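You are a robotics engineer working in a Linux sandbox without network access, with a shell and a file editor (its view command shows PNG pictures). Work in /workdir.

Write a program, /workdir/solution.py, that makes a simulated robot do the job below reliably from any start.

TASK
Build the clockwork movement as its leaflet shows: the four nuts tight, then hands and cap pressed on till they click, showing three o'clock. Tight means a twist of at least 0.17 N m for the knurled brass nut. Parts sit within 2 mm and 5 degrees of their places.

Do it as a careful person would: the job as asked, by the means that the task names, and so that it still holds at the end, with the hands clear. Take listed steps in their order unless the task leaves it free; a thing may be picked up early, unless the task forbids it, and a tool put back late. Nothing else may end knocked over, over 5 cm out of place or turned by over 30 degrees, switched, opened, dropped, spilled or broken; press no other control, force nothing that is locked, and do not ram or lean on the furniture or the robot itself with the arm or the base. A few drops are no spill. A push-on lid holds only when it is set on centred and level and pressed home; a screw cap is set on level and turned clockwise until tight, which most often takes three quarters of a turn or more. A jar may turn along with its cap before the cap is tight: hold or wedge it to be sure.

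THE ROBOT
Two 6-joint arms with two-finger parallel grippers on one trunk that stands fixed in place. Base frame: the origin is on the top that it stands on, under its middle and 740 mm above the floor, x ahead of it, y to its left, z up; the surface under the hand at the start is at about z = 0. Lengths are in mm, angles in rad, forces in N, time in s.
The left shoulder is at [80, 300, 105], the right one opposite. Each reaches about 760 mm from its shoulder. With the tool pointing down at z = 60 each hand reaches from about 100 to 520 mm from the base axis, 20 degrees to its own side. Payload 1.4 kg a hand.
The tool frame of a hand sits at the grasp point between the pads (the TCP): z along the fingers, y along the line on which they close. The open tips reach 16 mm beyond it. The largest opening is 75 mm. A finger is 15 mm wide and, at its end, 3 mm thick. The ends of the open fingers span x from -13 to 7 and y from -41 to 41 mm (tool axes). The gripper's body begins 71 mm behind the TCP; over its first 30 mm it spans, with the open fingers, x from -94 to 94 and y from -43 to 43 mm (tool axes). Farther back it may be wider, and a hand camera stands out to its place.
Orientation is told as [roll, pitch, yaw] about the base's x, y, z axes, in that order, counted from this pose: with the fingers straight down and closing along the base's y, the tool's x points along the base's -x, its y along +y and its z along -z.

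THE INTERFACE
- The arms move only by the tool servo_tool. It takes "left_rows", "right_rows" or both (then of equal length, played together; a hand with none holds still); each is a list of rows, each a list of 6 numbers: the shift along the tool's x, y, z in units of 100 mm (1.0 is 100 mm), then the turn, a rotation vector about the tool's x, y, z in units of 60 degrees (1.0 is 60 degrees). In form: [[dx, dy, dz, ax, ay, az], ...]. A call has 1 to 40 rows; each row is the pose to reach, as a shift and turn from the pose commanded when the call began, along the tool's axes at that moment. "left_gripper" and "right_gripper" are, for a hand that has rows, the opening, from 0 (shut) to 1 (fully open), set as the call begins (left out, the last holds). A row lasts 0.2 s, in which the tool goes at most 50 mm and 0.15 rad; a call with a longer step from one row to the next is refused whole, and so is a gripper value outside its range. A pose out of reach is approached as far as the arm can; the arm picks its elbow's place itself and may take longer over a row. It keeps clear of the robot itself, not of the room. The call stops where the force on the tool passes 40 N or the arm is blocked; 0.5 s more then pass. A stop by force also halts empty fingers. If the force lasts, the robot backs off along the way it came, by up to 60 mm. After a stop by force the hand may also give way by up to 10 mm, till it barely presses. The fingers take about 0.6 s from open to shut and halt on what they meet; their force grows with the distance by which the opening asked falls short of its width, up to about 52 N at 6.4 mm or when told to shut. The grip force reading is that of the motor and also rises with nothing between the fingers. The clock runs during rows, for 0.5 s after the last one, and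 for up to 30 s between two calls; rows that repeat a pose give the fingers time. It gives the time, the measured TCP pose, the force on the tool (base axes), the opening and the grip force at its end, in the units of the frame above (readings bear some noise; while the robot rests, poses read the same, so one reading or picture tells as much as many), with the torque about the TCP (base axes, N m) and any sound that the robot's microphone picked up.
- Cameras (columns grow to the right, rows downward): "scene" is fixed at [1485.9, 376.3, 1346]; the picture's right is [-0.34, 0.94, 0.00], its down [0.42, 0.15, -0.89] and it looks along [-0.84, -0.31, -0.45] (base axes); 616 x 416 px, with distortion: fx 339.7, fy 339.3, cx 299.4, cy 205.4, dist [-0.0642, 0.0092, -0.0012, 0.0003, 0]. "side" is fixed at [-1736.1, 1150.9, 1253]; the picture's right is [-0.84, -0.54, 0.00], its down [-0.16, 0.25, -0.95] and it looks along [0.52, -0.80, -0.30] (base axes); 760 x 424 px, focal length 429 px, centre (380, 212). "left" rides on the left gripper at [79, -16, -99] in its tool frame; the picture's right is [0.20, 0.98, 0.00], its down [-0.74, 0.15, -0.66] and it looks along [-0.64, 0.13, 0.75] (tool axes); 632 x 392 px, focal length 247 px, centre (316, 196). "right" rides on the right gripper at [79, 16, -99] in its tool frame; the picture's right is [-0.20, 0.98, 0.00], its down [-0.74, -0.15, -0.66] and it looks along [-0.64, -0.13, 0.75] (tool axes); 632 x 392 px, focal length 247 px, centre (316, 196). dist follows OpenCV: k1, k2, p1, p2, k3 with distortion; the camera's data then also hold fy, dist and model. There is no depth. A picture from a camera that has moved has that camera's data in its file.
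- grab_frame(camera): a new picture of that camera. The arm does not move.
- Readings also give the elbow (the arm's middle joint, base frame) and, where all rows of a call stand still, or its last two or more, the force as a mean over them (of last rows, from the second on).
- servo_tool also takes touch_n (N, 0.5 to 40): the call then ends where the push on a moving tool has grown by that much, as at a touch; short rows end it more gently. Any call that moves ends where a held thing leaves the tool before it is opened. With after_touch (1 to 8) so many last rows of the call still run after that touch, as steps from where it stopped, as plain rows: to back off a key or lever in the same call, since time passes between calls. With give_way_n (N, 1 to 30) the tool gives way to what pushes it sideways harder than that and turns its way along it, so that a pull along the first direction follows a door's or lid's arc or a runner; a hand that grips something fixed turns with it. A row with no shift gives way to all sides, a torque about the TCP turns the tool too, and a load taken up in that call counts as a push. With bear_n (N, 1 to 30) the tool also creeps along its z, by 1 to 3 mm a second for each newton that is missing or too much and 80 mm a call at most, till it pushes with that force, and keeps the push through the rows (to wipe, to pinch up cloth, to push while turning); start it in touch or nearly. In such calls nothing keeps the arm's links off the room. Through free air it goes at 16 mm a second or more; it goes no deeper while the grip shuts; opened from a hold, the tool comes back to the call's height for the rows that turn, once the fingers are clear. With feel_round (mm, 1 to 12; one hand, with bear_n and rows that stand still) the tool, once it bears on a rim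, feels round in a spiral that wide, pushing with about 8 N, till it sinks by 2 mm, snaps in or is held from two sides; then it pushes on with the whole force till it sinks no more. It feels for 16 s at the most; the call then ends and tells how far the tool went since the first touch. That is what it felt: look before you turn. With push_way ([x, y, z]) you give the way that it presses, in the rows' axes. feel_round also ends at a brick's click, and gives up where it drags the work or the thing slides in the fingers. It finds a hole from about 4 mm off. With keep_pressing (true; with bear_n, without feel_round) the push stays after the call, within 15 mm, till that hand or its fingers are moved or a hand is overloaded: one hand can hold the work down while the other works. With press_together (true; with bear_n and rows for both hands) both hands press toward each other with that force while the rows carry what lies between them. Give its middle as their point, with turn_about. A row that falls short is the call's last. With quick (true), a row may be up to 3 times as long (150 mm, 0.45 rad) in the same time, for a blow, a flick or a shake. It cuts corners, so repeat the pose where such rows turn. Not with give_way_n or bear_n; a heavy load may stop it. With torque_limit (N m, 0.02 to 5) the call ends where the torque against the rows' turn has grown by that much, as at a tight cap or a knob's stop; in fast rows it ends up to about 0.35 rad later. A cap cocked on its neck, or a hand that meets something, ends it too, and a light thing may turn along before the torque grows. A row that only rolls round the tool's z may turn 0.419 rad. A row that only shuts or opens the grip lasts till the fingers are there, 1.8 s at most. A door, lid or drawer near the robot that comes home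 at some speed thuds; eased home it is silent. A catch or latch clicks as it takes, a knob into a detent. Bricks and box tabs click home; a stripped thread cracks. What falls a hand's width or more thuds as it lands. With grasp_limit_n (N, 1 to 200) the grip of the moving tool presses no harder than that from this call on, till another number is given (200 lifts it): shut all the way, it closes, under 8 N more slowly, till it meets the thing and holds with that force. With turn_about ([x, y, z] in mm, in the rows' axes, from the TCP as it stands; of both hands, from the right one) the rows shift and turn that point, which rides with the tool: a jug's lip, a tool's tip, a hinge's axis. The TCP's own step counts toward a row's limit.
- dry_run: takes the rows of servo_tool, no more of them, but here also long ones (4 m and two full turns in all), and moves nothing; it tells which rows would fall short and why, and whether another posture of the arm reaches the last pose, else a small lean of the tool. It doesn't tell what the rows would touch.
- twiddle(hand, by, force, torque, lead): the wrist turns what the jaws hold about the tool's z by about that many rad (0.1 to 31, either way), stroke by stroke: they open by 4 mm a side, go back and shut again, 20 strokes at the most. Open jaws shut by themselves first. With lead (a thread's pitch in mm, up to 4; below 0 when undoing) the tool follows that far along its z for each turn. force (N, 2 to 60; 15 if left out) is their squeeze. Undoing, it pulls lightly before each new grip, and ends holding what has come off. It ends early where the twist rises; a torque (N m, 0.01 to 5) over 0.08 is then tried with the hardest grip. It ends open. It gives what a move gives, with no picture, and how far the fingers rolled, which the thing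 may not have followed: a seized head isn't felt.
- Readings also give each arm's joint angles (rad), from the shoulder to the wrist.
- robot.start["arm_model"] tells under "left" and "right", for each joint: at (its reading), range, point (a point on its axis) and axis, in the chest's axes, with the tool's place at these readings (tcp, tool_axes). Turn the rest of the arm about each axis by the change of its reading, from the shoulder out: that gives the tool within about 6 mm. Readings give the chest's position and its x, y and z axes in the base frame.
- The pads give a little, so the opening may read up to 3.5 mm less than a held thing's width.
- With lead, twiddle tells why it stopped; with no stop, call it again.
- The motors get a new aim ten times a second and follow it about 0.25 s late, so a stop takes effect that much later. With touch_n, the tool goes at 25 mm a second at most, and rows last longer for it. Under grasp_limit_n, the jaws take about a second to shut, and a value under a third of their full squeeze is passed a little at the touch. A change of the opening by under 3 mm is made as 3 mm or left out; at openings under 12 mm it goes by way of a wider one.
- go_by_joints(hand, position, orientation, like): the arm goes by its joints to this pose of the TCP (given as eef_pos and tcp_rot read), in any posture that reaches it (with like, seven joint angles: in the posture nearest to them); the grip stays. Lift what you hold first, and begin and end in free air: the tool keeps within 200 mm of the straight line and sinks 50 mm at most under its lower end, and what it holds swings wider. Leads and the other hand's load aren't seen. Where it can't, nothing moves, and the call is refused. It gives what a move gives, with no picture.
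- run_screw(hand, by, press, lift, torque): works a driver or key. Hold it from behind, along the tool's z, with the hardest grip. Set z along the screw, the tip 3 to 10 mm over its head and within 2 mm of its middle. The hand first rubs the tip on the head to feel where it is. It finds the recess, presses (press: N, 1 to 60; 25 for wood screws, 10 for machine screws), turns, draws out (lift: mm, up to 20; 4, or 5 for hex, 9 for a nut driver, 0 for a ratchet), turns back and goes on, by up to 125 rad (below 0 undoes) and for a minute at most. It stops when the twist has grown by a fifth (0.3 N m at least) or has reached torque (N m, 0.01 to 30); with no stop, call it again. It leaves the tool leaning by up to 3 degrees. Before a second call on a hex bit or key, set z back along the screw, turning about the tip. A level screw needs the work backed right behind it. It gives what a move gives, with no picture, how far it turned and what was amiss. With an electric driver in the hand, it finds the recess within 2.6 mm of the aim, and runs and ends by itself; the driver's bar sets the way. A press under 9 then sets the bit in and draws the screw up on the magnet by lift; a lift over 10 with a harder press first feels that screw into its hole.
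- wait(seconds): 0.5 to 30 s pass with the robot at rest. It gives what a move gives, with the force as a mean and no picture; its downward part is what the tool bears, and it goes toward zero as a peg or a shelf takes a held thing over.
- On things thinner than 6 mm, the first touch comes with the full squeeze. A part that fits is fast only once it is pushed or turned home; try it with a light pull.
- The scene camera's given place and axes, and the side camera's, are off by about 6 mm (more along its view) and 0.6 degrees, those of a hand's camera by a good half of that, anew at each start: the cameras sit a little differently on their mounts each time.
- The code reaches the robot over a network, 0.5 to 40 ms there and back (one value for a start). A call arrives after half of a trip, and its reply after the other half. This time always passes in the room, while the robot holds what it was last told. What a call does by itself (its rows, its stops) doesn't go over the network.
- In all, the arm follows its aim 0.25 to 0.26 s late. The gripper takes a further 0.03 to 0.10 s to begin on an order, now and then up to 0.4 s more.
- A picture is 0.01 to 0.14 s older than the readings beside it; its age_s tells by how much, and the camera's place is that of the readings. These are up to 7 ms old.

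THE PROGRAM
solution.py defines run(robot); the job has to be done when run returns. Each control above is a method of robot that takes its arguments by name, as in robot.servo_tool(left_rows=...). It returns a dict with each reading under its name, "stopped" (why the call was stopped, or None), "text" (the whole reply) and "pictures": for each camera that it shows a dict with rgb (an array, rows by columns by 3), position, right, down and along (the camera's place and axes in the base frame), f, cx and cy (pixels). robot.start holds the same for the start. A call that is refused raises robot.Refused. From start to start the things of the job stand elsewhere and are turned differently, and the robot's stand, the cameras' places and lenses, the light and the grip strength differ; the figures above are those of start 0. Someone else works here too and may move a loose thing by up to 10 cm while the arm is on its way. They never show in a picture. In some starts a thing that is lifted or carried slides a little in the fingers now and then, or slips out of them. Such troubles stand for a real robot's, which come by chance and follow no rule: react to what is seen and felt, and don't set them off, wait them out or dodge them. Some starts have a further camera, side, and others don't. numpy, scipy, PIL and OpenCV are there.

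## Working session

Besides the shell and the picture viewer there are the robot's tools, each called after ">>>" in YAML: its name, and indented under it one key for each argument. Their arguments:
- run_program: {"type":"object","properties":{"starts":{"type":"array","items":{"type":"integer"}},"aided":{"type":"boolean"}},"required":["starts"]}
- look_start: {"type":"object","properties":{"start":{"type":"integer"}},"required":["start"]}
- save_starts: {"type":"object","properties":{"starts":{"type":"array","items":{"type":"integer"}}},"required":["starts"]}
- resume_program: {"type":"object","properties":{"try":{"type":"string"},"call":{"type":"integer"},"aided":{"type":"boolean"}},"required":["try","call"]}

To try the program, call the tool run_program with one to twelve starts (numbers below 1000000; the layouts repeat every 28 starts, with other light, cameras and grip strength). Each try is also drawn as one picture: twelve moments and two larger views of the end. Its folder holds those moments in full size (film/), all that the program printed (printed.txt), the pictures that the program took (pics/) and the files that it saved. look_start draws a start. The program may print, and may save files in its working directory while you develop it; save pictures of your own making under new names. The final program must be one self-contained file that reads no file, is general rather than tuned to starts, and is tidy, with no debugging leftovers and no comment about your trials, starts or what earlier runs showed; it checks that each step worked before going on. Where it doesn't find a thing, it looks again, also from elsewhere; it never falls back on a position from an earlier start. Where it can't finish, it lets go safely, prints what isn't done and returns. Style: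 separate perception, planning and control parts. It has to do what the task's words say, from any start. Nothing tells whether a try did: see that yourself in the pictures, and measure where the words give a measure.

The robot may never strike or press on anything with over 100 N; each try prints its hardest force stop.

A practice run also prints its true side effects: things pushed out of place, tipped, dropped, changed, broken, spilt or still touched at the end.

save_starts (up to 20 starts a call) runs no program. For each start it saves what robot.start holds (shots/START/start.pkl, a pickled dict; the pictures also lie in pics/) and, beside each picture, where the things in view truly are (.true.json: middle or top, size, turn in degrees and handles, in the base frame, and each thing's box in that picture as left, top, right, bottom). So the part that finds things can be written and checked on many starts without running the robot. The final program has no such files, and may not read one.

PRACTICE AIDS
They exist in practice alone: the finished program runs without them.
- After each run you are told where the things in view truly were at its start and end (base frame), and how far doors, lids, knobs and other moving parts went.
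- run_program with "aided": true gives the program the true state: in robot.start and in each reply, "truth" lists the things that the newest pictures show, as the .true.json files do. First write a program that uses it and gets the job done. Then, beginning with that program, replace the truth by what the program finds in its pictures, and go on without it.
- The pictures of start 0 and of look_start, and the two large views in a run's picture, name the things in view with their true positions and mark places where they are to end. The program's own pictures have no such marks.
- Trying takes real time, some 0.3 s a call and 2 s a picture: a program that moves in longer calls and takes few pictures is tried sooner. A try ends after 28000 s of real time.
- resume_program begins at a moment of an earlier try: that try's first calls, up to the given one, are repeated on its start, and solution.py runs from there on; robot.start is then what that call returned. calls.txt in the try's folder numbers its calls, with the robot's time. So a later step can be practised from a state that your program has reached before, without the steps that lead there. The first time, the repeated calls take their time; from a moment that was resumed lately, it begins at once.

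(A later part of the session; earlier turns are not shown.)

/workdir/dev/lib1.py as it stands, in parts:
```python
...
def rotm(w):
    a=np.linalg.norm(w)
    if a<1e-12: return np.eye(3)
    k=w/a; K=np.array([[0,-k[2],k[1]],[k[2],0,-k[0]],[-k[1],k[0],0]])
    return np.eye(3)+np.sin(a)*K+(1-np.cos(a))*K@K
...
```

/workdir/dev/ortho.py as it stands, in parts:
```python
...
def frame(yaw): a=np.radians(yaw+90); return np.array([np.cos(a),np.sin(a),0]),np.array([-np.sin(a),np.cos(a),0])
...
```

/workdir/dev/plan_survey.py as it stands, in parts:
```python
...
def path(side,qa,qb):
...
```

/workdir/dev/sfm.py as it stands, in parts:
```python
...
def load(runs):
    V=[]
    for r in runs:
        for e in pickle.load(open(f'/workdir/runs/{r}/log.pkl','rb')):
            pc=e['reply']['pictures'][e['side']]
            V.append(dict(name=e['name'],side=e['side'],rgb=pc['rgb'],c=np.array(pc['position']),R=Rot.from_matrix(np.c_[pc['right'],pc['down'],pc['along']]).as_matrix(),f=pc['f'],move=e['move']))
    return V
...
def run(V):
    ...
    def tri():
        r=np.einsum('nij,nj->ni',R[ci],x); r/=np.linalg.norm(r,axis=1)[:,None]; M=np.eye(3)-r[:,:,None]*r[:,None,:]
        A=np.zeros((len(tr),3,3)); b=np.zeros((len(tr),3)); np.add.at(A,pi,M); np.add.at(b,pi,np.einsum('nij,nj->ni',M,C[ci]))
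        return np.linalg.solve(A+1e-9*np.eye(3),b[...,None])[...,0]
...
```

>>> run_program:
  starts: [4]

```text
start 4: the program ran to its end; ended at 61 s after 73 calls; force stops 0; side effects: none; picture: runs/006_start4/film.png
truly, at the start (base frame, mm): clock back plate middle [307.0, 107.0, 59.0], turned -89.0 degrees; great wheel middle [210.0, 303.0, 37.0], turned -76.0 degrees; minute wheel middle [293.0, 372.0, 37.0], turned -76.0 degrees; small wheel middle [316.0, 281.0, 37.0], turned -76.0 degrees; escape wheel middle [377.0, 391.0, 37.0], turned -76.0 degrees; blue steel anchor middle [398.0, 304.0, 37.0], turned -76.0 degrees; clock front plate middle [338.0, -268.0, 21.0], turned -94.0 degrees; clock dial middle [394.0, -79.0, 6.0], turned -78.0 degrees; knurled brass nut middle [130.0, -8.0, 7.0], turned -111.0 degrees; knurled brass nut middle [154.0, -124.0, 7.0], turned -81.0 degrees; knurled brass nut middle [208.0, -200.0, 7.0], turned -117.0 degrees; knurled brass nut middle [121.0, -223.0, 7.0], turned -52.0 degrees; short hour hand middle [244.0, -126.0, 5.0], turned -80.0 degrees; long minute hand middle [230.0, -10.0, 4.0], turned -76.0 degrees; domed brass cap middle [203.0, -88.0, 6.0], turned -125.0 degrees; plate rest middle [338.0, -268.0, 7.0], turned -94.0 degrees
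truly, at the end (base frame, mm): clock back plate middle [307.0, 107.0, 59.0], turned -89.0 degrees; great wheel middle [210.0, 303.0, 37.0], turned -76.0 degrees; minute wheel middle [293.0, 372.0, 37.0], turned -76.0 degrees; small wheel middle [316.0, 281.0, 37.0], turned -76.0 degrees; escape wheel middle [377.0, 391.0, 37.0], turned -76.0 degrees; blue steel anchor middle [398.0, 304.0, 37.0], turned -76.0 degrees; clock front plate middle [338.0, -268.0, 21.0], turned -94.0 degrees; clock dial middle [394.0, -79.0, 6.0], turned -78.0 degrees; knurled brass nut middle [130.0, -8.0, 7.0], turned -111.0 degrees; knurled brass nut middle [154.0, -124.0, 7.0], turned -81.0 degrees; knurled brass nut middle [208.0, -200.0, 7.0], turned -117.0 degrees; knurled brass nut middle [121.0, -223.0, 7.0], turned -52.0 degrees; short hour hand middle [244.0, -126.0, 5.0], turned -80.0 degrees; long minute hand middle [230.0, -10.0, 4.0], turned -76.0 degrees; domed brass cap middle [203.0, -88.0, 6.0], turned -125.0 degrees; plate rest middle [338.0, -268.0, 7.0], turned -94.0 degrees
 2.5 -1.8 -2.4  3.9] F [-0.3, 0.0, -0.3]
z t 34.6 cmd [0. 0. 6.] pos [-0.2 -1.3  5.3] dq mrad [ 2.   0.4  2.7 -3.9 -3.   2.9] F [0.5, 0.0, -1.1]
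z t 35.3 cmd [0. 0. 8.] pos [-0.1 -1.5  8. ] dq mrad [ 2.4  0.9 -0.5 -2.2 -2.9  3.3] F [-0.9, 0.1, -0.4]
z t 36.0 cmd [0. 0. 7.] pos [ 0.  -1.3  8. ] dq mrad [ 1.6 -0.  -3.4 -0.4 -3.   3.5] F [0.7, 0.1, 0.7]
z t 36.7 cmd [0. 0. 6.] pos [-0.2 -1.3  7. ] dq mrad [ 2.1  3.1 -7.1  4.1 -2.9  2.9] F [0.2, 0.7, 0.7]
z t 37.5 cmd [0. 0. 5.] pos [-0.5 -1.2  6.3] dq mrad [ 2.9  3.1 -8.5  6.5 -1.6  3.7] F [0.0, -0.1, 0.1]
z t 38.2 cmd [0. 0. 4.] pos [-0.6 -0.8  5.4] dq mrad [ 1.9  3.1 -9.   8.1 -1.9  2.7] F [0.0, -1.7, -0.3]
z t 38.9 cmd [0. 0. 2.] pos [-0.9 -0.7  1.9] dq mrad [ 2.3  4.1 -4.5  6.5 -1.5  3. ] F [0.4, -0.2, 0.7]
z t 39.6 cmd [0. 0. 0.] pos [-0.8 -0.8 -0.7] dq mrad [ 2.5  6.  -4.1  6.2 -1.3  3.1] F [1.1, -1.4, 1.7]
z t 40.3 cmd [ 0.  0. -2.] pos [-0.7 -1.1 -2.9] dq mrad [ 2.7  8.6 -6.1  7.6 -2.2  3.3] F [1.4, -0.4, 0.0]
z t 41.0 cmd [ 0.  0. -4.] pos [-0.9 -0.9 -5. ] dq mrad [ 3.1  8.4 -5.6  8.3 -1.   3.7] F [0.5, -0.8, 0.9]
z t 41.7 cmd [0. 0. 0.] pos [-0.7 -1.1 -2.8] dq mrad [ 3.3  6.8  3.4 -0.1 -1.   3.9] F [-0.7, -0.2, -0.7]
Z t 42.4 cmd [ 0.  0. -5.] pos [-1.2 -1.3 -5. ] dq mrad [ 4.7  4.4 -5.1  6.8 -1.1  4.3] F [2.7, -1.7, 1.0]
Z t 43.1 cmd [  0.   0. -10.] pos [ -1.8  -0.2 -10.9] dq mrad [ 2.6  3.4 -1.1  7.8 -1.2  3.2] F [0.5, -0.9, 1.7]
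Z t 43.8 cmd [  0.   0. -15.] pos [ -0.6  -0.6 -15.7] dq mrad [ 1.5  6.3 -4.4  6.2 -1.7  2.2] F [0.4, -0.9, 0.2]
Z t 44.5 cmd [  0.   0. -20.] pos [ -1.4  -0.3 -19.9] dq mrad [ 2.2  5.5 -7.2 11.7 -1.   3.8] F [1.1, 0.1, 1.0]
Z t 45.3 cmd [  0.   0. -25.] pos [ -0.9  -0.9 -25.3] dq mrad [ 3.1  8.1 -7.9  9.9 -0.7  4.6] F [1.2, -1.0, 0.2]
Z t 46.0 cmd [  0.   0. -30.] pos [ -0.9  -0.6 -30.9] dq mrad [ 2.2  7.2 -4.7  7.5 -1.   3.8] F [0.8, 0.5, 1.1]
Z t 46.7 cmd [  0.   0. -25.] pos [ -0.4  -0.9 -27.6] dq mrad [ 2.1  6.6  3.  -1.5 -1.1  3.7] F [-1.3, 0.6, -2.2]
Z t 47.4 cmd [  0.   0. -20.] pos [ -0.3  -1.6 -21.5] dq mrad [ 4.3  3.1  2.8 -3.9 -1.1  2.1] F [-1.8, 0.6, -1.8]
Z t 48.1 cmd [  0.   0. -15.] pos [ -0.3  -0.6 -16.5] dq mrad [ 0.8  0.2  5.7 -4.8 -2.   2.6] F [-1.1, 0.8, 0.0]
Z t 48.8 cmd [  0.   0. -10.] pos [ -0.5  -0.8 -10.5] dq mrad [ 2.7 -3.2  5.5 -5.3 -0.2  2.6] F [-1.0, 0.8, -0.6]
wait t 54.3 cmd [  0.   0. -10.] pos [ -0.4  -0.9 -10.4] dq mrad [ 2.2 -3.5  5.5 -6.  -1.5  2.1] F [0.9, -1.2, -0.8]
real per call 0.365655517578125
real per pic 0.35758217175801593
```

```bash
cd /workdir; cat runs/006_start4/printed.txt | head -42
```

```text
left sync err [ 0.1 -0.8 -0.4] [-0.  0.  0.] 0.8
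start t 2.7 cmd [0. 0. 0.] pos [ 0.5 -0.1 -2.4] dq mrad [-4.1 14.  -6.   7.4 -6.4 -1.3] F [0.1, -0.2, -1.2]
wait t 6.2 cmd [0. 0. 0.] pos [ 0.5 -0.1 -2.3] dq mrad [-4.1 14.1 -6.5  7.8 -6.4 -1.3] F [0.7, -0.1, -0.4]
wait t 9.8 cmd [0. 0. 0.] pos [ 0.5 -0.1 -2.2] dq mrad [-4.1 14.2 -7.   8.2 -6.4 -1.3] F [0.3, -0.3, -0.6]
x t 10.5 cmd [1. 0. 0.] pos [ 0.9 -0.3 -2.2] dq mrad [-2.4 10.8 -3.4  6.  -6.   0.3] F [0.0, 0.0, -0.8]
x t 11.2 cmd [2. 0. 0.] pos [ 1.  -0.2 -2.2] dq mrad [-1.   7.7 -0.5  6.1 -5.5  1.5] F [-0.4, -0.1, -0.1]
x t 11.9 cmd [3. 0. 0.] pos [ 1.1  0.  -1.9] dq mrad [-0.1  2.8  3.3  5.3 -5.3  2.5] F [-0.7, 0.1, 0.1]
x t 12.6 cmd [4. 0. 0.] pos [ 1.4  0.2 -1.7] dq mrad [ 0.6  0.3  4.9  6.1 -4.4  5.1] F [-0.3, 0.0, -0.9]
x t 13.3 cmd [6. 0. 0.] pos [ 3.5 -0.5 -0.3] dq mrad [ 3.4 -1.5  1.7  6.  -3.1  4. ] F [-0.4, 0.5, 0.4]
x t 14.0 cmd [8. 0. 0.] pos [ 5.7  0.3 -1.1] dq mrad [ 0.7 -1.3  4.4  5.1 -3.2  3.3] F [-1.2, -0.4, -0.8]
x t 14.7 cmd [7. 0. 0.] pos [ 5.5  0.2 -1. ] dq mrad [-0.4  1.6  1.2  5.5 -3.5  2.3] F [-0.4, 0.9, 0.4]
x t 15.4 cmd [6. 0. 0.] pos [ 5.3 -0.1 -0.9] dq mrad [-1.   4.9 -2.4  5.8 -4.4 -0.2] F [0.5, 0.2, 0.5]
x t 16.1 cmd [5. 0. 0.] pos [ 5.  -0.5 -0.6] dq mrad [-1.1  8.2 -6.8  7.  -4.8 -1.2] F [0.4, -0.8, 0.1]
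x t 16.9 cmd [4. 0. 0.] pos [ 4.1 -0.1 -0.2] dq mrad [-2.6  6.3 -6.3  6.3 -5.5 -2.6] F [1.3, -0.1, -0.1]
x t 17.6 cmd [2. 0. 0.] pos [ 2.1 -0.8 -1.1] dq mrad [-0.4  8.6 -5.1  4.8 -4.6 -0.5] F [1.5, 0.9, 0.9]
x t 18.3 cmd [0. 0. 0.] pos [-0.4  0.  -0.8] dq mrad [-2.   3.9 -1.4  3.9 -5.3 -2. ] F [1.4, 0.4, 0.2]
x t 19.0 cmd [-2.  0.  0.] pos [-1.7 -0.2 -0.1] dq mrad [-3.9  6.3 -6.4  5.5 -7.7 -2.9] F [-0.3, -1.1, 0.5]
x t 19.7 cmd [-4.  0.  0.] pos [-3.7 -0.5 -0.8] dq mrad [-1.9  7.1 -4.3  3.6 -5.6 -2.8] F [0.5, -0.7, 0.6]
x t 20.4 cmd [0. 0. 0.] pos [-2.6  0.2 -0.7] dq mrad [ 1.3 -5.4  7.2  2.4 -4.7  0.2] F [-1.2, 0.5, -1.7]
y t 21.1 cmd [0. 1. 0.] pos [-1.7  0.9  0.1] dq mrad [ 1.3 -2.2  1.1  4.2 -2.7  3. ] F [-1.2, -0.3, -0.5]
y t 21.8 cmd [0. 2. 0.] pos [-1.4  1.3  0.1] dq mrad [ 2.6 -0.1 -0.8  4.1 -2.2  4.3] F [-0.3, 0.5, 0.4]
y t 22.5 cmd [0. 3. 0.] pos [-0.7  2.6 -0.1] dq mrad [ 0.4  1.4 -1.4  3.2 -2.6  3.1] F [-0.3, -0.3, 0.2]
y t 23.2 cmd [0. 4. 0.] pos [-0.1  3.7 -0.1] dq mrad [ 0.2  3.  -2.9  3.  -0.7  3. ] F [0.5, -0.1, 0.1]
y t 24.0 cmd [0. 6. 0.] pos [0.7 5.  0.3] dq mrad [ 0.9  5.4 -6.5  2.1 -0.6  3.7] F [1.0, -1.6, 0.2]
y t 24.7 cmd [0. 8. 0.] pos [0.4 7.5 0. ] dq mrad [ 2.4  4.8 -4.9  2.8  4.1  5. ] F [1.2, 0.0, 1.1]
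y t 25.4 cmd [0. 7. 0.] pos [ 0.3  7.1 -0.1] dq mrad [ 0.6  3.3 -3.2  2.6  2.8  1.4] F [0.8, -0.8, 0.2]
y t 26.1 cmd [0. 6. 0.] pos [ 0.5  7.  -0.1] dq mrad [-3.8  2.5 -2.4  2.9 -0.  -0.8] F [-1.0, 0.6, -0.7]
y t 26.8 cmd [0. 5. 0.] pos [0.1 5.8 0. ] dq mrad [-1.4  1.5 -1.9  3.3  1.8 -1.4] F [0.1, 0.3, -1.1]
y t 27.5 cmd [0. 4. 0.] pos [-0.3  5.  -0.1] dq mrad [-2.5 -0.1  0.   3.2 -0.6 -2.4] F [0.2, 0.3, 0.0]
y t 28.2 cmd [0. 2. 0.] pos [-1.3  2.9 -0.4] dq mrad [-1.5 -3.3  4.2  2.2 -2.3 -1.5] F [-0.6, 1.0, -0.3]
y t 28.9 cmd [0. 0. 0.] pos [-1.3  0.6  0.5] dq mrad [-1.3 -3.7  1.2  3.7 -4.1 -3.2] F [-0.5, 0.4, -1.0]
y t 29.6 cmd [ 0. -2.  0.] pos [-1.5 -1.3  0. ] dq mrad [-2.4 -3.   2.4  4.1 -6.3 -4.2] F [-0.9, 0.1, -0.9]
y t 30.4 cmd [ 0. -4.  0.] pos [-1.1 -3.4 -0.4] dq mrad [-2.7 -1.   1.9  3.4 -6.4 -4.5] F [-0.6, 0.6, -0.7]
y t 31.1 cmd [0. 0. 0.] pos [-0.3 -2.3 -0.2] dq mrad [ 4.8  7.3 -6.8  3.7 -3.5  3.5] F [0.6, -1.0, 0.9]
z t 31.8 cmd [0. 0. 1.] pos [-0.3 -2.1  0. ] dq mrad [ 4.9  7.  -3.4  1.5 -1.7  5.5] F [0.6, -0.9, -1.1]
z t 32.5 cmd [0. 0. 2.] pos [-0.5 -1.9  0. ] dq mrad [ 4.7  5.   2.6 -2.5 -1.8  5.2] F [-0.3, -0.1, -0.5]
z t 33.2 cmd [0. 0. 3.] pos [-0.3 -1.9  1.5] dq mrad [ 4.2  4.2  1.7 -2.7 -2.   4.8] F [0.0, -0.1, -0.3]
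z t 33.9 cmd [0. 0. 4.] pos [-0.6 -1.4  2.7] dq mrad [ 3.2  2.5  2.5 -1.8 -2.4  3.9] F [-0.3, 0.0, -0.3]
z t 34.6 cmd [0. 0. 6.] pos [-0.2 -1.3  5.3] dq mrad [ 2.   0.4  2.7 -3.9 -3.   2.9] F [0.5, 0.0, -1.1]
z t 35.3 cmd [0. 0. 8.] pos [-0.1 -1.5  8. ] dq mrad [ 2.4  0.9 -0.5 -2.2 -2.9  3.3] F [-0.9, 0.1, -0.4]
z t 36.0 cmd [0. 0. 7.] pos [ 0.  -1.3  8. ] dq mrad [ 1.6 -0.  -3.4 -0.4 -3.   3.5] F [0.7, 0.1, 0.7]
z t 36.7 cmd [0. 0. 6.] pos [-0.2 -1.3  7. ] dq mrad [ 2.1  3.1 -7.1  4.1 -2.9  2.9] F [0.2, 0.7, 0.7]
```

```bash
cd /workdir; python3 - <<'EOF'
import pickle,numpy as np,cv2
V,x=pickle.load(open('dev/cams4.pkl','rb'))
out=[]
for s in ('left','right'):
    im=np.median([v['rgb'] for v in V if v['side']==s],axis=0); im=(255*(im/255)**0.6).astype(np.uint8)
    x0=100; im=cv2.resize(im[130:392,x0:540],None,fx=3,fy=3,interpolation=cv2.INTER_CUBIC)
    for u in range(100,540,20): cv2.line(im,((u-x0)*3,0),((u-x0)*3,8),(255,0,0)); cv2.putText(im,str(u),((u-x0)*3,20),0,0.4,(255,0,0))
    for v in range(140,392,20): cv2.line(im,(0,(v-130)*3),(8,(v-130)*3),(255,0,0)); cv2.putText(im,str(v),(10,(v-130)*3+4),0,0.4,(255,0,0))
    out.append(im)
cv2.imwrite('/tmp/a.png',np.vstack(out)[...,::-1])
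for s,a in (('left',x[7:37]),('right',x[37:])):
    v=[v for v in V if v['side']==s][0]; print(s,v['mt'],v['mt']+a[6:9])
EOF
```

```text
left [ 78.42068774 -17.1749684  -99.67058842] [  81.3854731   -16.39814108 -107.35774519]
right [ 79.16296631  16.13193586 -99.58637161] [ 80.19705541  17.89975501 -97.30620709]
```

View /tmp/a.png

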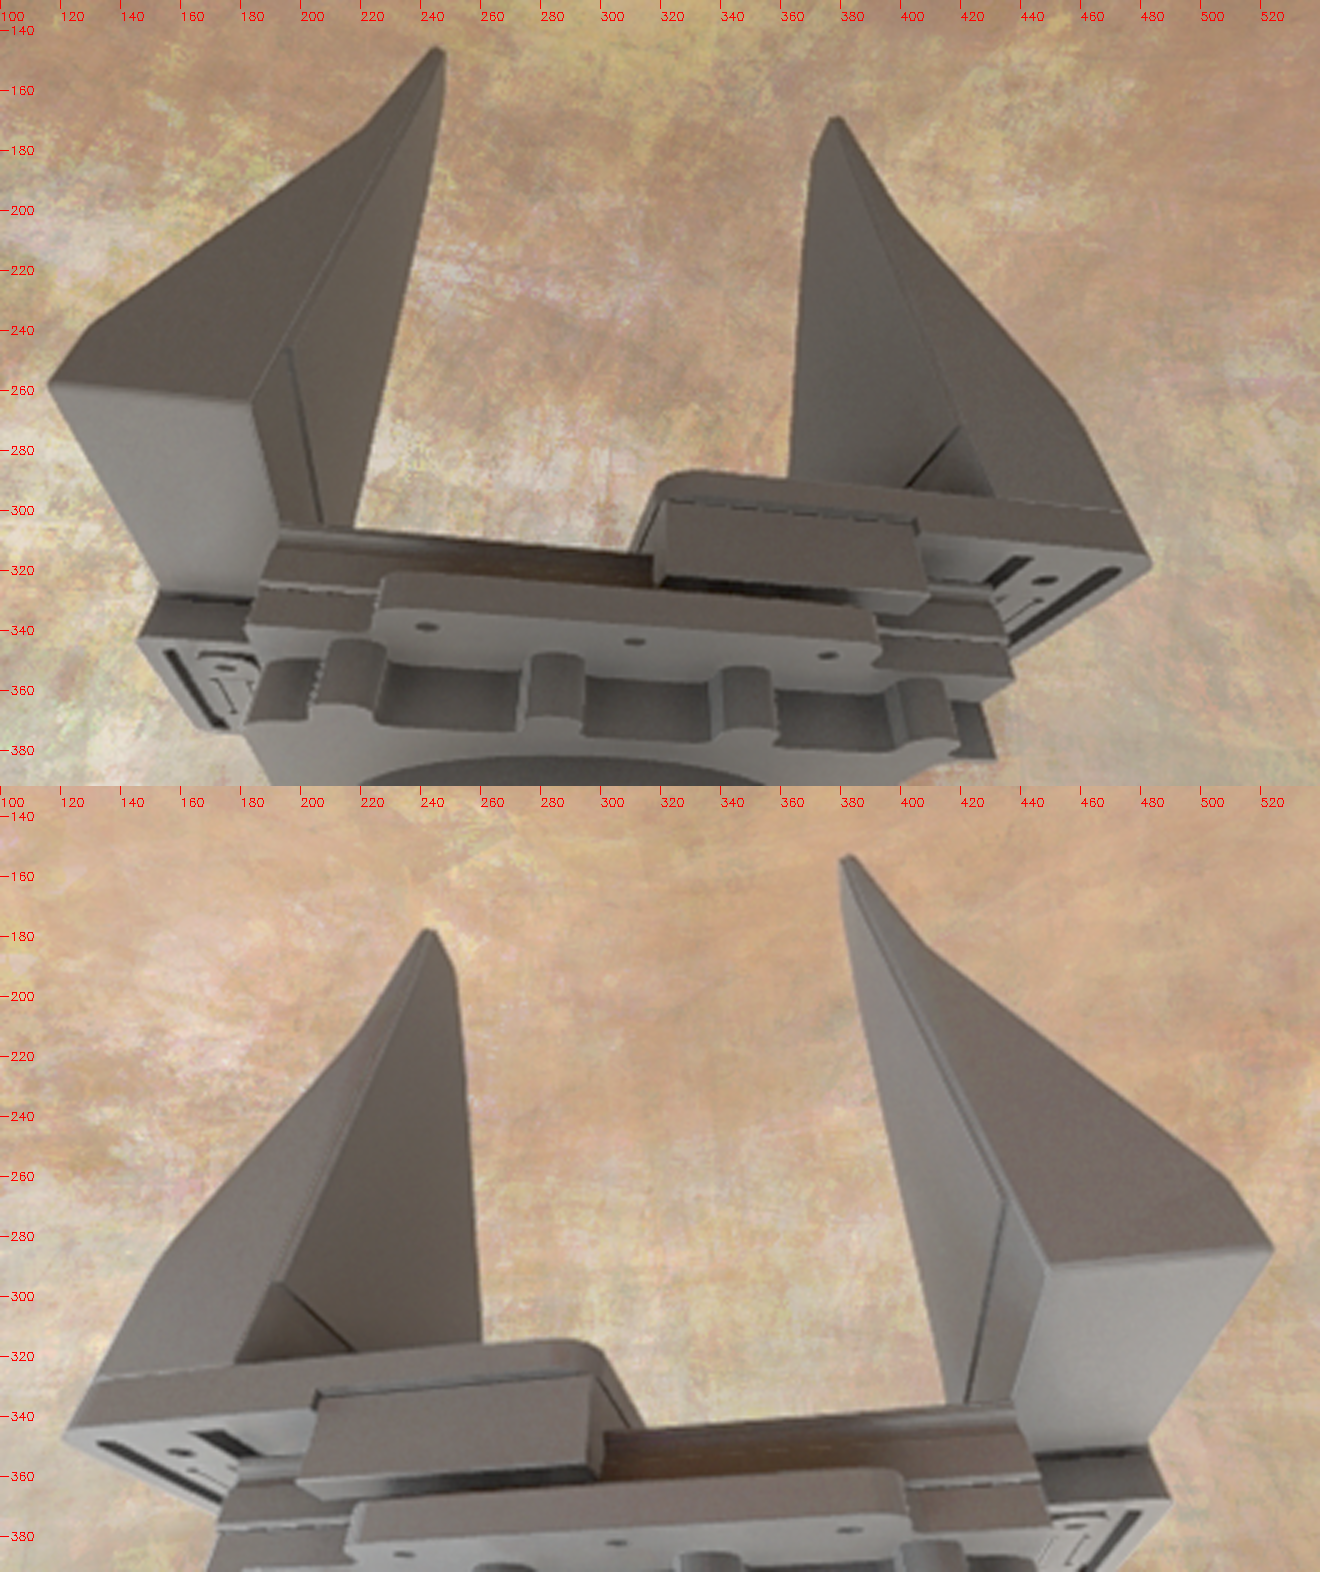

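```bash
cd /workdir; python3 - <<'EOF'
import pickle,numpy as np,sys
sys.path.insert(0,'dev')
from lib1 import *
V,x=pickle.load(open('dev/cams4.pkl','rb'))
cam={}
for s,a in (('left',x[7:37]),('right',x[37:])):
    v=[v for v in V if v['side']==s][0]; cam[s]=(v['mt']+a[6:9],rotm(a[9:12])@v['mR'])
def ray(s,p):
    u,v=p[0]/3+100+0.17,p[1]/3+130+0.17; c,R=cam[s]; d=R@[(u-316)/246.9,(v-196)/246.9,1]; m=np.array([1,-1,1]) if s=='right' else 1
    return c*m,d*m/np.linalg.norm(d)
P={'A tip':((437,47),(849,68)),'A kink':((362,130),(923,158)),'A c1':((91,326),(1227,394)),'A c2':((48,384),(1274,462)),'A base':((161,591),(1148,656)),'A in':((251,401),(1049,481)),'A foot':((137,638),(1171,713)),
'B tip':((836,116),(430,143)),'B ink':((812,160),(455,188)),'B kink':((897,208),(362,240)),'B c1':((1072,406),(161,468)),'B base':((1121,510),(98,595)),'B foot':((1152,565),(62,652)),'B blk':((666,498),(590,589)),'rail':((1015,678),(1015,678)),'hole':((428,626),(850,744))}
for k,(a,b) in P.items():
    A=np.zeros((3,3));B=np.zeros(3)
    for c,d in (ray('left',a),ray('right',b)): M=np.eye(3)-np.outer(d,d); A+=M; B+=M@c
    c,d=ray('left',a); y=37.5*(-1 if k[0]=='A' else 1)
    print(k,np.round(np.linalg.solve(A,B),1),'on inner plane',np.round(c+d*(y-c[1])/d[1],1))
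for s,p,y in (('left',(444,95),-37.5),('left',(353,527),-37.5),('right',(841,100),-37.5),('right',(946,618),-37.5),('left',(812,160),37.5),('left',(788,478),37.5),('right',(455,188),37.5),('right',(482,555),37.5),('left',(960,425),37.5),('left',(994,496),37.5),('left',(830,117),37.5),('left',(838,117),37.5)):
    c,d=ray(s,p); print(s,p,np.round(c+d*(y-c[1])/d[1],1))
EOF
```

```text
A tip [  2.6 -40.9  20.9] on inner plane [ 14.9 -37.5   0.6]
A kink [ -4.2 -49.1   0.3] on inner plane [ 27.6 -37.5 -40. ]
A c1 [  1.4 -65.5 -51.6] on inner plane [ 47.4 -37.5 -83.6]
A c2 [ -0.  -66.5 -58.8] on inner plane [ 47.5 -37.5 -87.1]
A base [-55.7 -66.1 -59.3] on inner plane [ 23.5 -37.5 -87. ]
A in [  4.7 -43.6 -60.8] on inner plane [ 23.3 -37.5 -72.2]
A foot [-49.3 -63.8 -67.9] on inner plane [ 23.8 -37.5 -90. ]
B tip [13.3 33.2  4.1] on inner plane [ 7.1 37.5 14. ]
B ink [ 4.3 31.6  2.1] on inner plane [-5.6 37.5 15.9]
B kink [ 4.9 45.6 -8.7] on inner plane [ 14.3  37.5 -21.3]
B c1 [  7.4  58.9 -49.3] on inner plane [ 28.1  37.5 -65.7]
B base [  9.5  56.3 -65.2] on inner plane [ 27.8  37.5 -76.1]
B foot [  4.1  62.5 -68.7] on inner plane [ 28.1  37.5 -80.9]
B blk [  9.2   1.4 -69.2] on inner plane [-145.4   37.5   11.6]
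rail [  82.8  -16.8 -102.9] on inner plane [  5.2  37.5 -82.6]
hole [  2.7 -20.2 -80.7] on inner plane [1009.2   37.5 -418.2]
left (444, 95) [  0.4 -37.5   8.2]
left (353, 527) [-38.3 -37.5 -54.3]
right (841, 100) [  0.4 -37.5  14.8]
right (946, 618) [-45.9 -37.5 -55.3]
left (812, 160) [-5.6 37.5 15.9]
left (788, 478) [-43.9  37.5 -35.2]
right (455, 188) [-4.1 37.5 13.6]
right (482, 555) [-44.9  37.5 -39.7]
left (960, 425) [ 10.7  37.5 -57.2]
left (994, 496) [ 12.1  37.5 -66.9]
left (830, 117) [ 5.1 37.5 16.5]
left (838, 117) [ 7.6 37.5 12.9]
```

```bash
mkdir -p /workdir/dev/src; cd /workdir/dev/src; cat > 00_head.py <<'EOF'
"""Builds the clockwork movement with two soft arms and their hand cameras.

Perception fits edge models of the parts to the hand cameras' pictures and, from the
same fits, learns how far each arm truly is from its readings. Planning picks grips
and paths that the arms can reach. Control moves in closed loop and seats each part
by feel. Lengths are in mm, angles in rad, forces in N; poses are 4 x 4 matrices.
"""
from dataclasses import dataclass

import cv2
import numpy as np
from scipy.spatial.transform import Rotation

# =============================================================================
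# Geometry
# =============================================================================

X, Y, Z = np.eye(3)
TOOL_DOWN = np.diag([-1.0, 1.0, -1.0])


def unit(v):
    return v / np.maximum(np.linalg.norm(v, axis=-1, keepdims=True), 1e-12)


def skew(v):
    return np.array([[0, -v[2], v[1]], [v[2], 0, -v[0]], [-v[1], v[0], 0]])


def turn(rotvec):
    angle = np.linalg.norm(rotvec)
    k = skew(rotvec / max(angle, 1e-12))
    return np.eye(3) + np.sin(angle) * k + (1 - np.cos(angle)) * k @ k


def rotvec(matrix):
    return cv2.Rodrigues(np.ascontiguousarray(matrix))[0].ravel()


def wrap(angle, period=2 * np.pi):
    return (angle + period / 2) % period - period / 2


def pose(position=(0, 0, 0), rotation=np.eye(3)):
    result = np.eye(4)
    result[:3, :3], result[:3, 3] = rotation, position
    return result


def flat(x, y, z, yaw=0.0):
    return pose((x, y, z), turn(Z * yaw))


def inverse(frame):
    return pose(-frame[:3, :3].T @ frame[:3, 3], frame[:3, :3].T)


def carry(frame, points):
    return np.asarray(points, float) @ frame[:3, :3].T + frame[:3, 3]


def nudged(frame, twist):
    """The pose shifted by twist[:3] and turned about its own origin by twist[3:]."""
    return pose(frame[:3, 3] + twist[:3], turn(twist[3:]) @ frame[:3, :3])


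def shifted(frame, shift):
    return pose(frame[:3, 3] + shift, frame[:3, :3])


def twist_between(start, end):
    return np.r_[end[:3, 3] - start[:3, 3], rotvec(end[:3, :3] @ start[:3, :3].T)]


def yaw_of(frame):
    return np.arctan2(frame[1, 0] - frame[0, 1], frame[0, 0] + frame[1, 1])


def tilt_of(frame):
    return np.arccos(np.clip(frame[2, 2], -1, 1))


def spread(shift, angle):
    """Covariance of a twist from its standard deviations (one or three of each)."""
    return np.diag(np.r_[np.broadcast_to(shift, 3), np.broadcast_to(angle, 3)] ** 2)


EOF
cat > 10_shape.py <<'EOF'
# =============================================================================
# Perception: shapes of the parts
# =============================================================================

class Shape:
    """A part as sampled edges, upright round rods and solids that hide what is behind."""

    def __init__(self, step=3.0):
        self.step = step
        self.edges = np.zeros((0, 12))   # point, tangent, normals of the two faces
        self.rods = np.zeros((0, 5))     # x, y, z, radius, slope of the radius
        self.drums = np.zeros((0, 5))    # x, y, radius, foot, top
        self.blocks = np.zeros((0, 7))   # x, y, half length, half width, yaw, foot, top

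    def add_edges(self, points, tangents, face_a, face_b):
        columns = np.broadcast_arrays(points, tangents, face_a, face_b)
        self.edges = np.r_[self.edges, np.concatenate(columns, axis=1)]

    def line(self, start, end, face_a, face_b):
        start, end = np.array(start, float), np.array(end, float)
        count = max(1, round(np.linalg.norm(end - start) / self.step))
        share = (np.arange(count)[:, None] + 0.5) / count
        self.add_edges(start + (end - start) * share, unit(end - start), face_a, face_b)

    def outline(self, corners, top=None, foot=None):
        """Upper and lower edges of a polygon: anticlockwise for a body, else a hole."""
        for a, b in zip(corners, [*corners[1:], corners[0]]):
            outward = unit(np.array([b[1] - a[1], a[0] - b[0], 0.0]))
            for z, face in ((top, Z), (foot, -Z)):
                if z is not None:
                    self.line((*a, z), (*b, z), outward, face)

    def circle(self, radius, z, face=Z, at=(0, 0), hole=False):
        count = max(12, round(2 * np.pi * radius / self.step))
        angles = np.arange(count) * 2 * np.pi / count
        radial = np.c_[np.cos(angles), np.sin(angles), np.zeros(count)]
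        self.add_edges(np.r_[at, z] + radius * radial, np.cross(Z, radial),
                       face if hole else radial, face)

    def rod(self, profile, at=(0, 0)):
        """Sides of a turned piece, given as (z, radius) from its foot upwards."""
        for (z0, r0), (z1, r1) in zip(profile, profile[1:]):
            count = max(2, round((z1 - z0) / self.step))
            share = (np.arange(count) + 0.5) / count
            rows = np.broadcast_arrays(*at, z0 + (z1 - z0) * share, r0 + (r1 - r0) * share,
                                       (r1 - r0) / (z1 - z0))
            self.rods = np.r_[self.rods, np.transpose(rows)]
            self.drum((r0 + r1) / 2, z0, z1, at)

    def cylinder(self, radius, foot, top, at=(0, 0), bore=None):
        self.rod([(foot, radius), (top, radius)], at)
        self.circle(radius, top, Z, at)
        self.circle(radius, foot, -Z, at)
        if bore:
            self.circle(bore, top, Z, at, hole=True)

    def drum(self, radius, foot, top, at=(0, 0)):
        self.drums = np.r_[self.drums, [[*at, radius, foot, top]]]

    def block(self, half, foot, top, at=(0, 0), yaw=0.0):
        self.blocks = np.r_[self.blocks, [[*at, *half, yaw, foot, top]]]

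    def bar(self, start, end, width, foot, top):
        start, end = np.array(start, float), np.array(end, float)
        way = end - start
        self.block((np.linalg.norm(way) / 2, width / 2), foot, top, (start + end) / 2,
                   np.arctan2(way[1], way[0]))

    def contours(self, eye):
        """Points and tangents of the edges that face an eye (in the part's frame)."""
        sight = unit(eye - self.edges[:, :3])
        facing = np.maximum((sight * self.edges[:, 6:9]).sum(1),
                            (sight * self.edges[:, 9:]).sum(1)) > 0.05
        points, tangents = [self.edges[facing, :3]], [self.edges[facing, 3:6]]
        offset = eye - self.rods[:, :3]
        radius, slope = self.rods[:, 3], self.rods[:, 4]
        cosine = (radius + slope * offset[:, 2]) / (np.hypot(offset[:, 0], offset[:, 1]) + 1e-9)
        seen = np.abs(cosine) < 0.95
        for side in (-1, 1):
            angle = np.arctan2(offset[seen, 1], offset[seen, 0]) + side * np.arccos(cosine[seen])
            radial = np.c_[np.cos(angle), np.sin(angle), np.zeros(len(angle))]
            points.append(self.rods[seen, :3] + radius[seen, None] * radial)
            tangents.append(unit(Z + slope[seen, None] * radial))
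        return np.concatenate(points), np.concatenate(tangents)

    def hides(self, points, eye, grow):
        """Which points (in the part's frame) lie behind its solids, grown by so much."""
        way = (eye - points)[:, None, :] + 1e-9
        start = points[:, None, :]

        def slab(origin, speed, low, high):
            a, b = (low - grow - origin) / speed, (high + grow - origin) / speed
            return np.minimum(a, b), np.maximum(a, b)

        enter, leave = slab(start[..., 2], way[..., 2], self.drums[:, 3], self.drums[:, 4])
        offset, level = start[..., :2] - self.drums[:, :2], way[..., :2]
        nearest = -(offset * level).sum(-1) / (level ** 2).sum(-1)
        enter, leave = np.maximum(enter, 0), np.minimum(leave, 1)
        closest = offset + np.clip(nearest, enter, leave)[..., None] * level
        hidden = ((enter < leave) & (np.linalg.norm(closest, axis=-1) < self.drums[:, 2] + grow))
        blocks = self.blocks
        enter, leave = slab(start[..., 2], way[..., 2], blocks[:, 5], blocks[:, 6])
        offset = start[..., :2] - blocks[:, :2]
        for half, yaw in ((blocks[:, 2], blocks[:, 4]), (blocks[:, 3], blocks[:, 4] + np.pi / 2)):
            axis = np.c_[np.cos(yaw), np.sin(yaw)]
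            near, far = slab((offset * axis).sum(-1), (level * axis).sum(-1), -half, half)
            enter, leave = np.maximum(enter, near), np.minimum(leave, far)
        return hidden.any(1) | (np.maximum(enter, 0) < np.minimum(leave, 1)).any(1)


def rectangle(half_x, half_y, at=(0, 0)):
    return [(at[0] + sx * half_x, at[1] + sy * half_y)
            for sx, sy in ((1, 1), (-1, 1), (-1, -1), (1, -1))]


EOF
cat > 20_fit.py <<'EOF'
# =============================================================================
# Perception: fitting a shape to a picture
# =============================================================================

ORIENTATIONS = 8


class Picture:
    """A hand camera's picture with its colour edges, sorted by their direction."""

    def __init__(self, data):
        self.focal, self.centre = data["f"], np.array([data["cx"], data["cy"]]) - 0.5
        self.rgb = np.ascontiguousarray(data["rgb"][..., :3])
        if "dist" in data:
            def lens(focal_y):
                return np.array([[self.focal, 0, self.centre[0]],
                                 [0, focal_y, self.centre[1]], [0, 0, 1]])
            self.rgb = cv2.undistort(self.rgb, lens(data["fy"]), np.array(data["dist"]),
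                                     None, lens(self.focal))
        self.height, self.width = self.rgb.shape[:2]
        self.lab = cv2.cvtColor(self.rgb.astype(np.float32) / 255, cv2.COLOR_RGB2LAB)
        smooth = cv2.GaussianBlur(self.lab * np.float32([1, 1.2, 1.2]), (0, 0), 0.6)
        self.slope_x = cv2.Scharr(smooth, cv2.CV_32F, 1, 0) / 32
        self.slope_y = cv2.Scharr(smooth, cv2.CV_32F, 0, 1) / 32
        self.blind = np.zeros((self.height, self.width), np.uint8)
        self.evidence_maps = {}

    def project(self, points):
        depth = np.maximum(points[..., 2:], 1.0)
        return points[..., :2] / depth * self.focal + self.centre

    def sees(self, pixels, margin=4):
        column, row = np.moveaxis(np.rint(pixels).astype(int), -1, 0)
        inside = ((column >= margin) & (column < self.width - margin)
                  & (row >= margin) & (row < self.height - margin))
        return inside & (self.blind[row * inside, column * inside] == 0)

    def read(self, image, pixels):
        grid = np.asarray(pixels, np.float32)
        values = cv2.remap(image, grid.reshape(len(grid), -1, 2), None, cv2.INTER_CUBIC,
                           borderMode=cv2.BORDER_REPLICATE)
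        return values.reshape(grid.shape[:-1] + image.shape[2:])

    @staticmethod
    def edge_strength(slope_x, slope_y, nx, ny):
        """Colour change across an edge, less part of the change along it."""
        across = np.linalg.norm(slope_x * nx + slope_y * ny, axis=-1)
        along = np.linalg.norm(slope_y * nx - slope_x * ny, axis=-1)
        return np.maximum(across - 0.8 * along, 0)

    def evidence(self, pixels, normals, blur):
        """How well edges with these normals are borne out within about `blur` pixels."""
        if blur not in self.evidence_maps:
            maps = []
            for angle in np.arange(ORIENTATIONS) * np.pi / ORIENTATIONS:
                strength = self.edge_strength(self.slope_x, self.slope_y,
                                              np.float32(np.cos(angle)), np.float32(np.sin(angle)))
                level = strength ** 2 / (strength ** 2 + 9)
                size = 2 * (blur // 2) + 1
                level = cv2.dilate(level, np.ones((size, size)))
                maps.append(cv2.GaussianBlur(level, (0, 0), 0.6 * blur))
            maps = np.array(maps)
            maps -= 0.5 * maps.mean(0)
            self.evidence_maps[blur] = maps
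        angle = np.arctan2(normals[..., 1], normals[..., 0])
        layer = np.rint(angle * ORIENTATIONS / np.pi).astype(int) % ORIENTATIONS
        column, row = np.moveaxis(np.rint(pixels).astype(int), -1, 0)
        return self.evidence_maps[blur][layer, row.clip(0, self.height - 1),
                                        column.clip(0, self.width - 1)]

    def edges_near(self, pixels, normals, reach):
        """Offsets along the normals, and strengths, of the edges near some pixels."""
        offsets = np.arange(-reach, reach + 0.1, 0.5)
        grid = pixels[:, None] + offsets[:, None] * normals[:, None]
        sideways = (normals[:, ::-1] * [-1, 1])[:, None]
        slopes = [sum(self.read(image, grid + k * sideways) for k in (-1, 0, 1)) / 3
                  for image in (self.slope_x, self.slope_y)]
        strength = self.edge_strength(*slopes, normals[:, :1, None], normals[:, 1:, None])
        before, here, after = strength[:, :-2], strength[:, 1:-1], strength[:, 2:]
        peak = (here > before) & (here >= after)
        fine = 0.25 * (after - before) / np.maximum(2 * here - before - after, 1e-6)
        return offsets[1:-1] + fine * peak, peak * here ** 2 / (here ** 2 + 4)


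@dataclass
class Outline:
    """The visible edge points of a shape at one pose, as a picture shows them."""
    pixels: np.ndarray
    normals: np.ndarray
    motion: np.ndarray   # change of each pixel with the shape's twist


@dataclass
class Fit:
    frame: np.ndarray
    information: np.ndarray
    support: float       # share of the visible edge points that the picture bears out
    count: int


def visible_points(picture, camera, shape, frame, others):
    eye = carry(inverse(frame), camera[:3, 3])
    local, tangents = shape.contours(eye)
    points, tangents = carry(frame, local), tangents @ frame[:3, :3].T
    seen = carry(inverse(camera), points)
    keep = (seen[:, 2] > 25) & picture.sees(picture.project(seen))
    keep[keep] = ~shape.hides(local[keep], eye, -0.6)
    for other, other_frame in others:
        back = inverse(other_frame)
        keep[keep] = ~other.hides(carry(back, points[keep]), carry(back, camera[:3, 3]), -0.1)
    return points[keep], tangents[keep]


def trace(picture, camera, shape, frame, others=()):
    points, tangents = visible_points(picture, camera, shape, frame, others)
    seen = carry(inverse(camera), points)
    lens = np.zeros((len(seen), 2, 3))
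    lens[:, 0, 0] = lens[:, 1, 1] = 1
    lens[:, :, 2] = -seen[:, :2] / seen[:, 2:]
    lens = (lens * picture.focal / seen[:, 2:, None]) @ camera[:3, :3].T
    along = unit(np.einsum("nij,nj->ni", lens, tangents))
    swing = np.cross((points - frame[:3, 3])[:, None], lens)
    return Outline(picture.project(seen), along[:, ::-1] * [1, -1],
                   np.concatenate([lens, swing], axis=2))


def rough_twist(picture, outline, covariance, reach):
    """The twist under the prior that best lays an outline on edges, by random search."""
    rng = np.random.default_rng(0)
    some = rng.permutation(len(outline.pixels))[:260]
    pixels, normals, motion = outline.pixels[some], outline.normals[some], outline.motion[some]
    gram = np.einsum("nij,nik->jk", motion, motion) / len(some)
    prior = np.linalg.inv(covariance)
    scatter = np.linalg.inv(prior + gram / reach ** 2)
    best = np.zeros((1, 6))
    while True:
        size = np.sqrt(np.trace(gram @ scatter))
        blur = 1 if size < 3.5 else 2 if size < 7 else 4
        draws = rng.standard_normal((900, 6)) @ np.linalg.cholesky(scatter).T
        twists = np.r_[best, best[np.arange(900) % len(best)] + draws]
        moved = pixels + np.einsum("nij,kj->kni", motion, twists)
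        score = 60 * picture.evidence(moved, normals, blur).mean(1)
        score -= 0.5 * np.einsum("ki,ij,kj->k", twists, prior, twists)
        best = twists[np.argsort(-score)[:12]]
        if size < 1.5:
            return best[0]
        scatter = np.linalg.inv(2 * np.linalg.inv(scatter) + 2 * gram / size ** 2)


def fit_shape(picture, camera, shape, frame, covariance, others=(), reach=10.0):
    """Refines a shape's pose, known to this covariance, on a picture's edges."""
    outline = trace(picture, camera, shape, frame, others)
    if len(outline.pixels) < 10:
        return Fit(frame, np.zeros((6, 6)), 0.0, 0)
    prior = np.linalg.inv(covariance)
    fitted = nudged(frame, rough_twist(picture, outline, covariance, reach))
    for blur in (1.5, 1.0, 0.7, 0.6):
        outline = trace(picture, camera, shape, fitted, others)
        count = len(outline.pixels)
        if count < 10:
            return Fit(frame, np.zeros((6, 6)), 0.0, 0)
        offsets, strengths = picture.edges_near(outline.pixels, outline.normals, 2 + 1.5 * blur)
        slope = np.einsum("ni,nij->nj", outline.normals, outline.motion)
        trust = 1 / (0.4 ** 2 * (1 + count / 40))
        drift, step = twist_between(frame, fitted), np.zeros(6)
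        for _ in range(6):
            match = strengths * np.exp(-0.5 * ((offsets - (slope @ step)[:, None]) / blur) ** 2)
            total = match.sum(1)
            weight = trust * total / (total + 0.25)
            target = (match * offsets).sum(1) / (total + 1e-9)
            information = slope.T @ (weight[:, None] * slope)
            step = np.linalg.solve(information + prior, slope.T @ (weight * target) - prior @ drift)
        fitted = nudged(fitted, step)
    return Fit(fitted, information, float(match.max(1).mean()), count)


EOF
cat > /workdir/dev/use.py <<'EOF'
import glob,pickle,sys,json
for _f in sorted(glob.glob('/workdir/dev/src/*.py')): exec(compile(open(_f).read(),_f,'exec'),globals())
np.set_printoptions(precision=2,suppress=True,linewidth=200)
def overlay(pic,outlines,scale=3,pad=15,box=None,rot=True):
    px=np.concatenate([o.pixels for o in outlines]) if outlines else np.zeros((0,2))
    if box is None:
        if len(px)==0: box=(0,0,632,392)
        else: box=(max(0,int(px[:,0].min())-pad),max(0,int(px[:,1].min())-pad),min(632,int(px[:,0].max())+pad),min(392,int(px[:,1].max())+pad))
    x0,y0,x1,y1=box
    if scale>20: scale=scale/max(x1-x0,y1-y0)
    im=cv2.resize(pic.rgb[y0:y1,x0:x1],None,fx=scale,fy=scale,interpolation=cv2.INTER_CUBIC)
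    for k,o in enumerate(outlines):
        for p,n in zip(o.pixels,o.normals):
            c=(p-[x0,y0]+0.5)*scale-0.5; t=np.array([-n[1],n[0]])*1.5
            cv2.line(im,tuple(np.rint((c-t)*8).astype(int).tolist()),tuple(np.rint((c+t)*8).astype(int).tolist()),[(0,255,255),(255,0,255),(0,255,0),(255,0,0)][k%4],1,cv2.LINE_AA,3)
    return im[::-1,::-1].copy() if rot else im
def sheet(ims,out='/tmp/a.png',width=1700):
    rows=[[]]
    for i in ims:
        if sum(j.shape[1]+3 for j in rows[-1])+i.shape[1]>width and rows[-1]: rows.append([])
        rows[-1].append(i)
    rows=[np.hstack([np.pad(i,((0,max(j.shape[0] for j in r)-i.shape[0]),(0,3),(0,0))) for i in r]) for r in rows]
    w=max(r.shape[1] for r in rows); cv2.imwrite(out,np.vstack([np.pad(r,((0,3),(0,w-r.shape[1]),(0,0))) for r in rows])[...,::-1])
def label(im,t): cv2.putText(im,str(t),(3,14),0,0.5,(255,255,255),3); cv2.putText(im,str(t),(3,14),0,0.5,(160,0,160),1); return im
EOF
cat > /workdir/dev/geom_bp.py <<'EOF'
exec(open('/workdir/dev/use.py').read())
V,_=pickle.load(open('/workdir/dev/cams4.pkl','rb'))
def pic(v):
    p=Picture(dict(rgb=v['rgb'],f=246.9,cx=316,cy=196))
    poly=np.array([[243,141],[252,150],[222,302],[308,308],[320,283],[359,284],[368,175],[378,164],[403,197],[461,263],[488,318],[440,392],[180,392],[140,342],[111,256],[218,169]]) if v['side']=='left' else np.array([[243,173],[255,190],[264,311],[300,311],[318,340],[411,332],[376,160],[382,148],[412,181],[513,259],[529,284],[495,392],[160,392],[116,348],[150,283],[218,207]])
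    cv2.fillPoly(p.blind,[poly],1); return p
# click triangulation from rectified views
def rp(v,z,px,x0,s=3.6):
    a=np.radians(1); ex,ey=np.array([np.cos(a),np.sin(a),0]),np.array([-np.sin(a),np.cos(a),0])
    return np.array([307,107,z])+ex*((px[0]-x0)/s-115)+ey*(85-px[1]/s)
def tri(obs):
    A=np.zeros((3,3));B=np.zeros(3)
    for v,p in obs: d=unit(p-v['Cw']); M=np.eye(3)-np.outer(d,d); A+=M; B+=M@v['Cw']
    return np.linalg.solve(A,B)
if __name__=='__main__':
    def r0(px): 
        a=np.radians(1); return np.array([307,107,0])+np.array([np.cos(a),np.sin(a),0])*(px[0]/3.6-115)+Z*(130-(px[1]-616)/3.6)
    for n,a,b,c in [('great tip',(202,354),(1022,146),(231,838)),('great foot',(239,278),(1069,289),(229,1035)),('centre tip',(437,441),None,(415,683)),('centre foot',(411,273),(1243,287),(412,1043)),('small tip',(544,222),(1374,13),(532,952)),('small foot',(507,175),(1340,187),None),('esc tip',(638,341),(1467,138),(595,850)),('esc foot',(582,269),(1413,284),(594,1049)),('anch tip',(790,338),(1623,133),(723,855)),('anch foot',(701,266),(1534,281),(724,1055)),('plate NL',(62,53),(894,57),None),('plate FL',(747,37),(1577,47),None),('plate NR',None,(905,524),(153,822)),('stud NR',None,(836,335),(189,648)),('shoulder NR',None,(878,381),(186,697))]:
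        obs=[]
        if a: obs.append((V[5],rp(V[5],24,a,0)))
        if b: obs.append((V[64],rp(V[64],24,b,832)))
        if c: obs.append((V[0],r0(c)))
        print(n,tri(obs))
EOF
cd /workdir; python3 dev/geom_bp.py
```

```text
great tip [257.59 112.24  73.41]
great foot [257.42 112.74  21.  ]
centre tip [307.28 115.46 116.82]
centre foot [306.23 114.72  20.12]
small tip [333.47 142.93  73.02]
small foot [332.84 143.12  20.39]
esc tip [354.78 116.57  72.47]
esc foot [354.44 116.63  19.78]
anch tip [388.6  118.13  72.42]
anch foot [388.45 118.14  19.46]
plate NL [207.56 175.47  22.83]
plate FL [399.1  183.22  21.13]
plate NR [212.33  45.41  22.13]
stud NR [228.76  59.12  94.  ]
shoulder NR [228.42  59.01  76.66]
```

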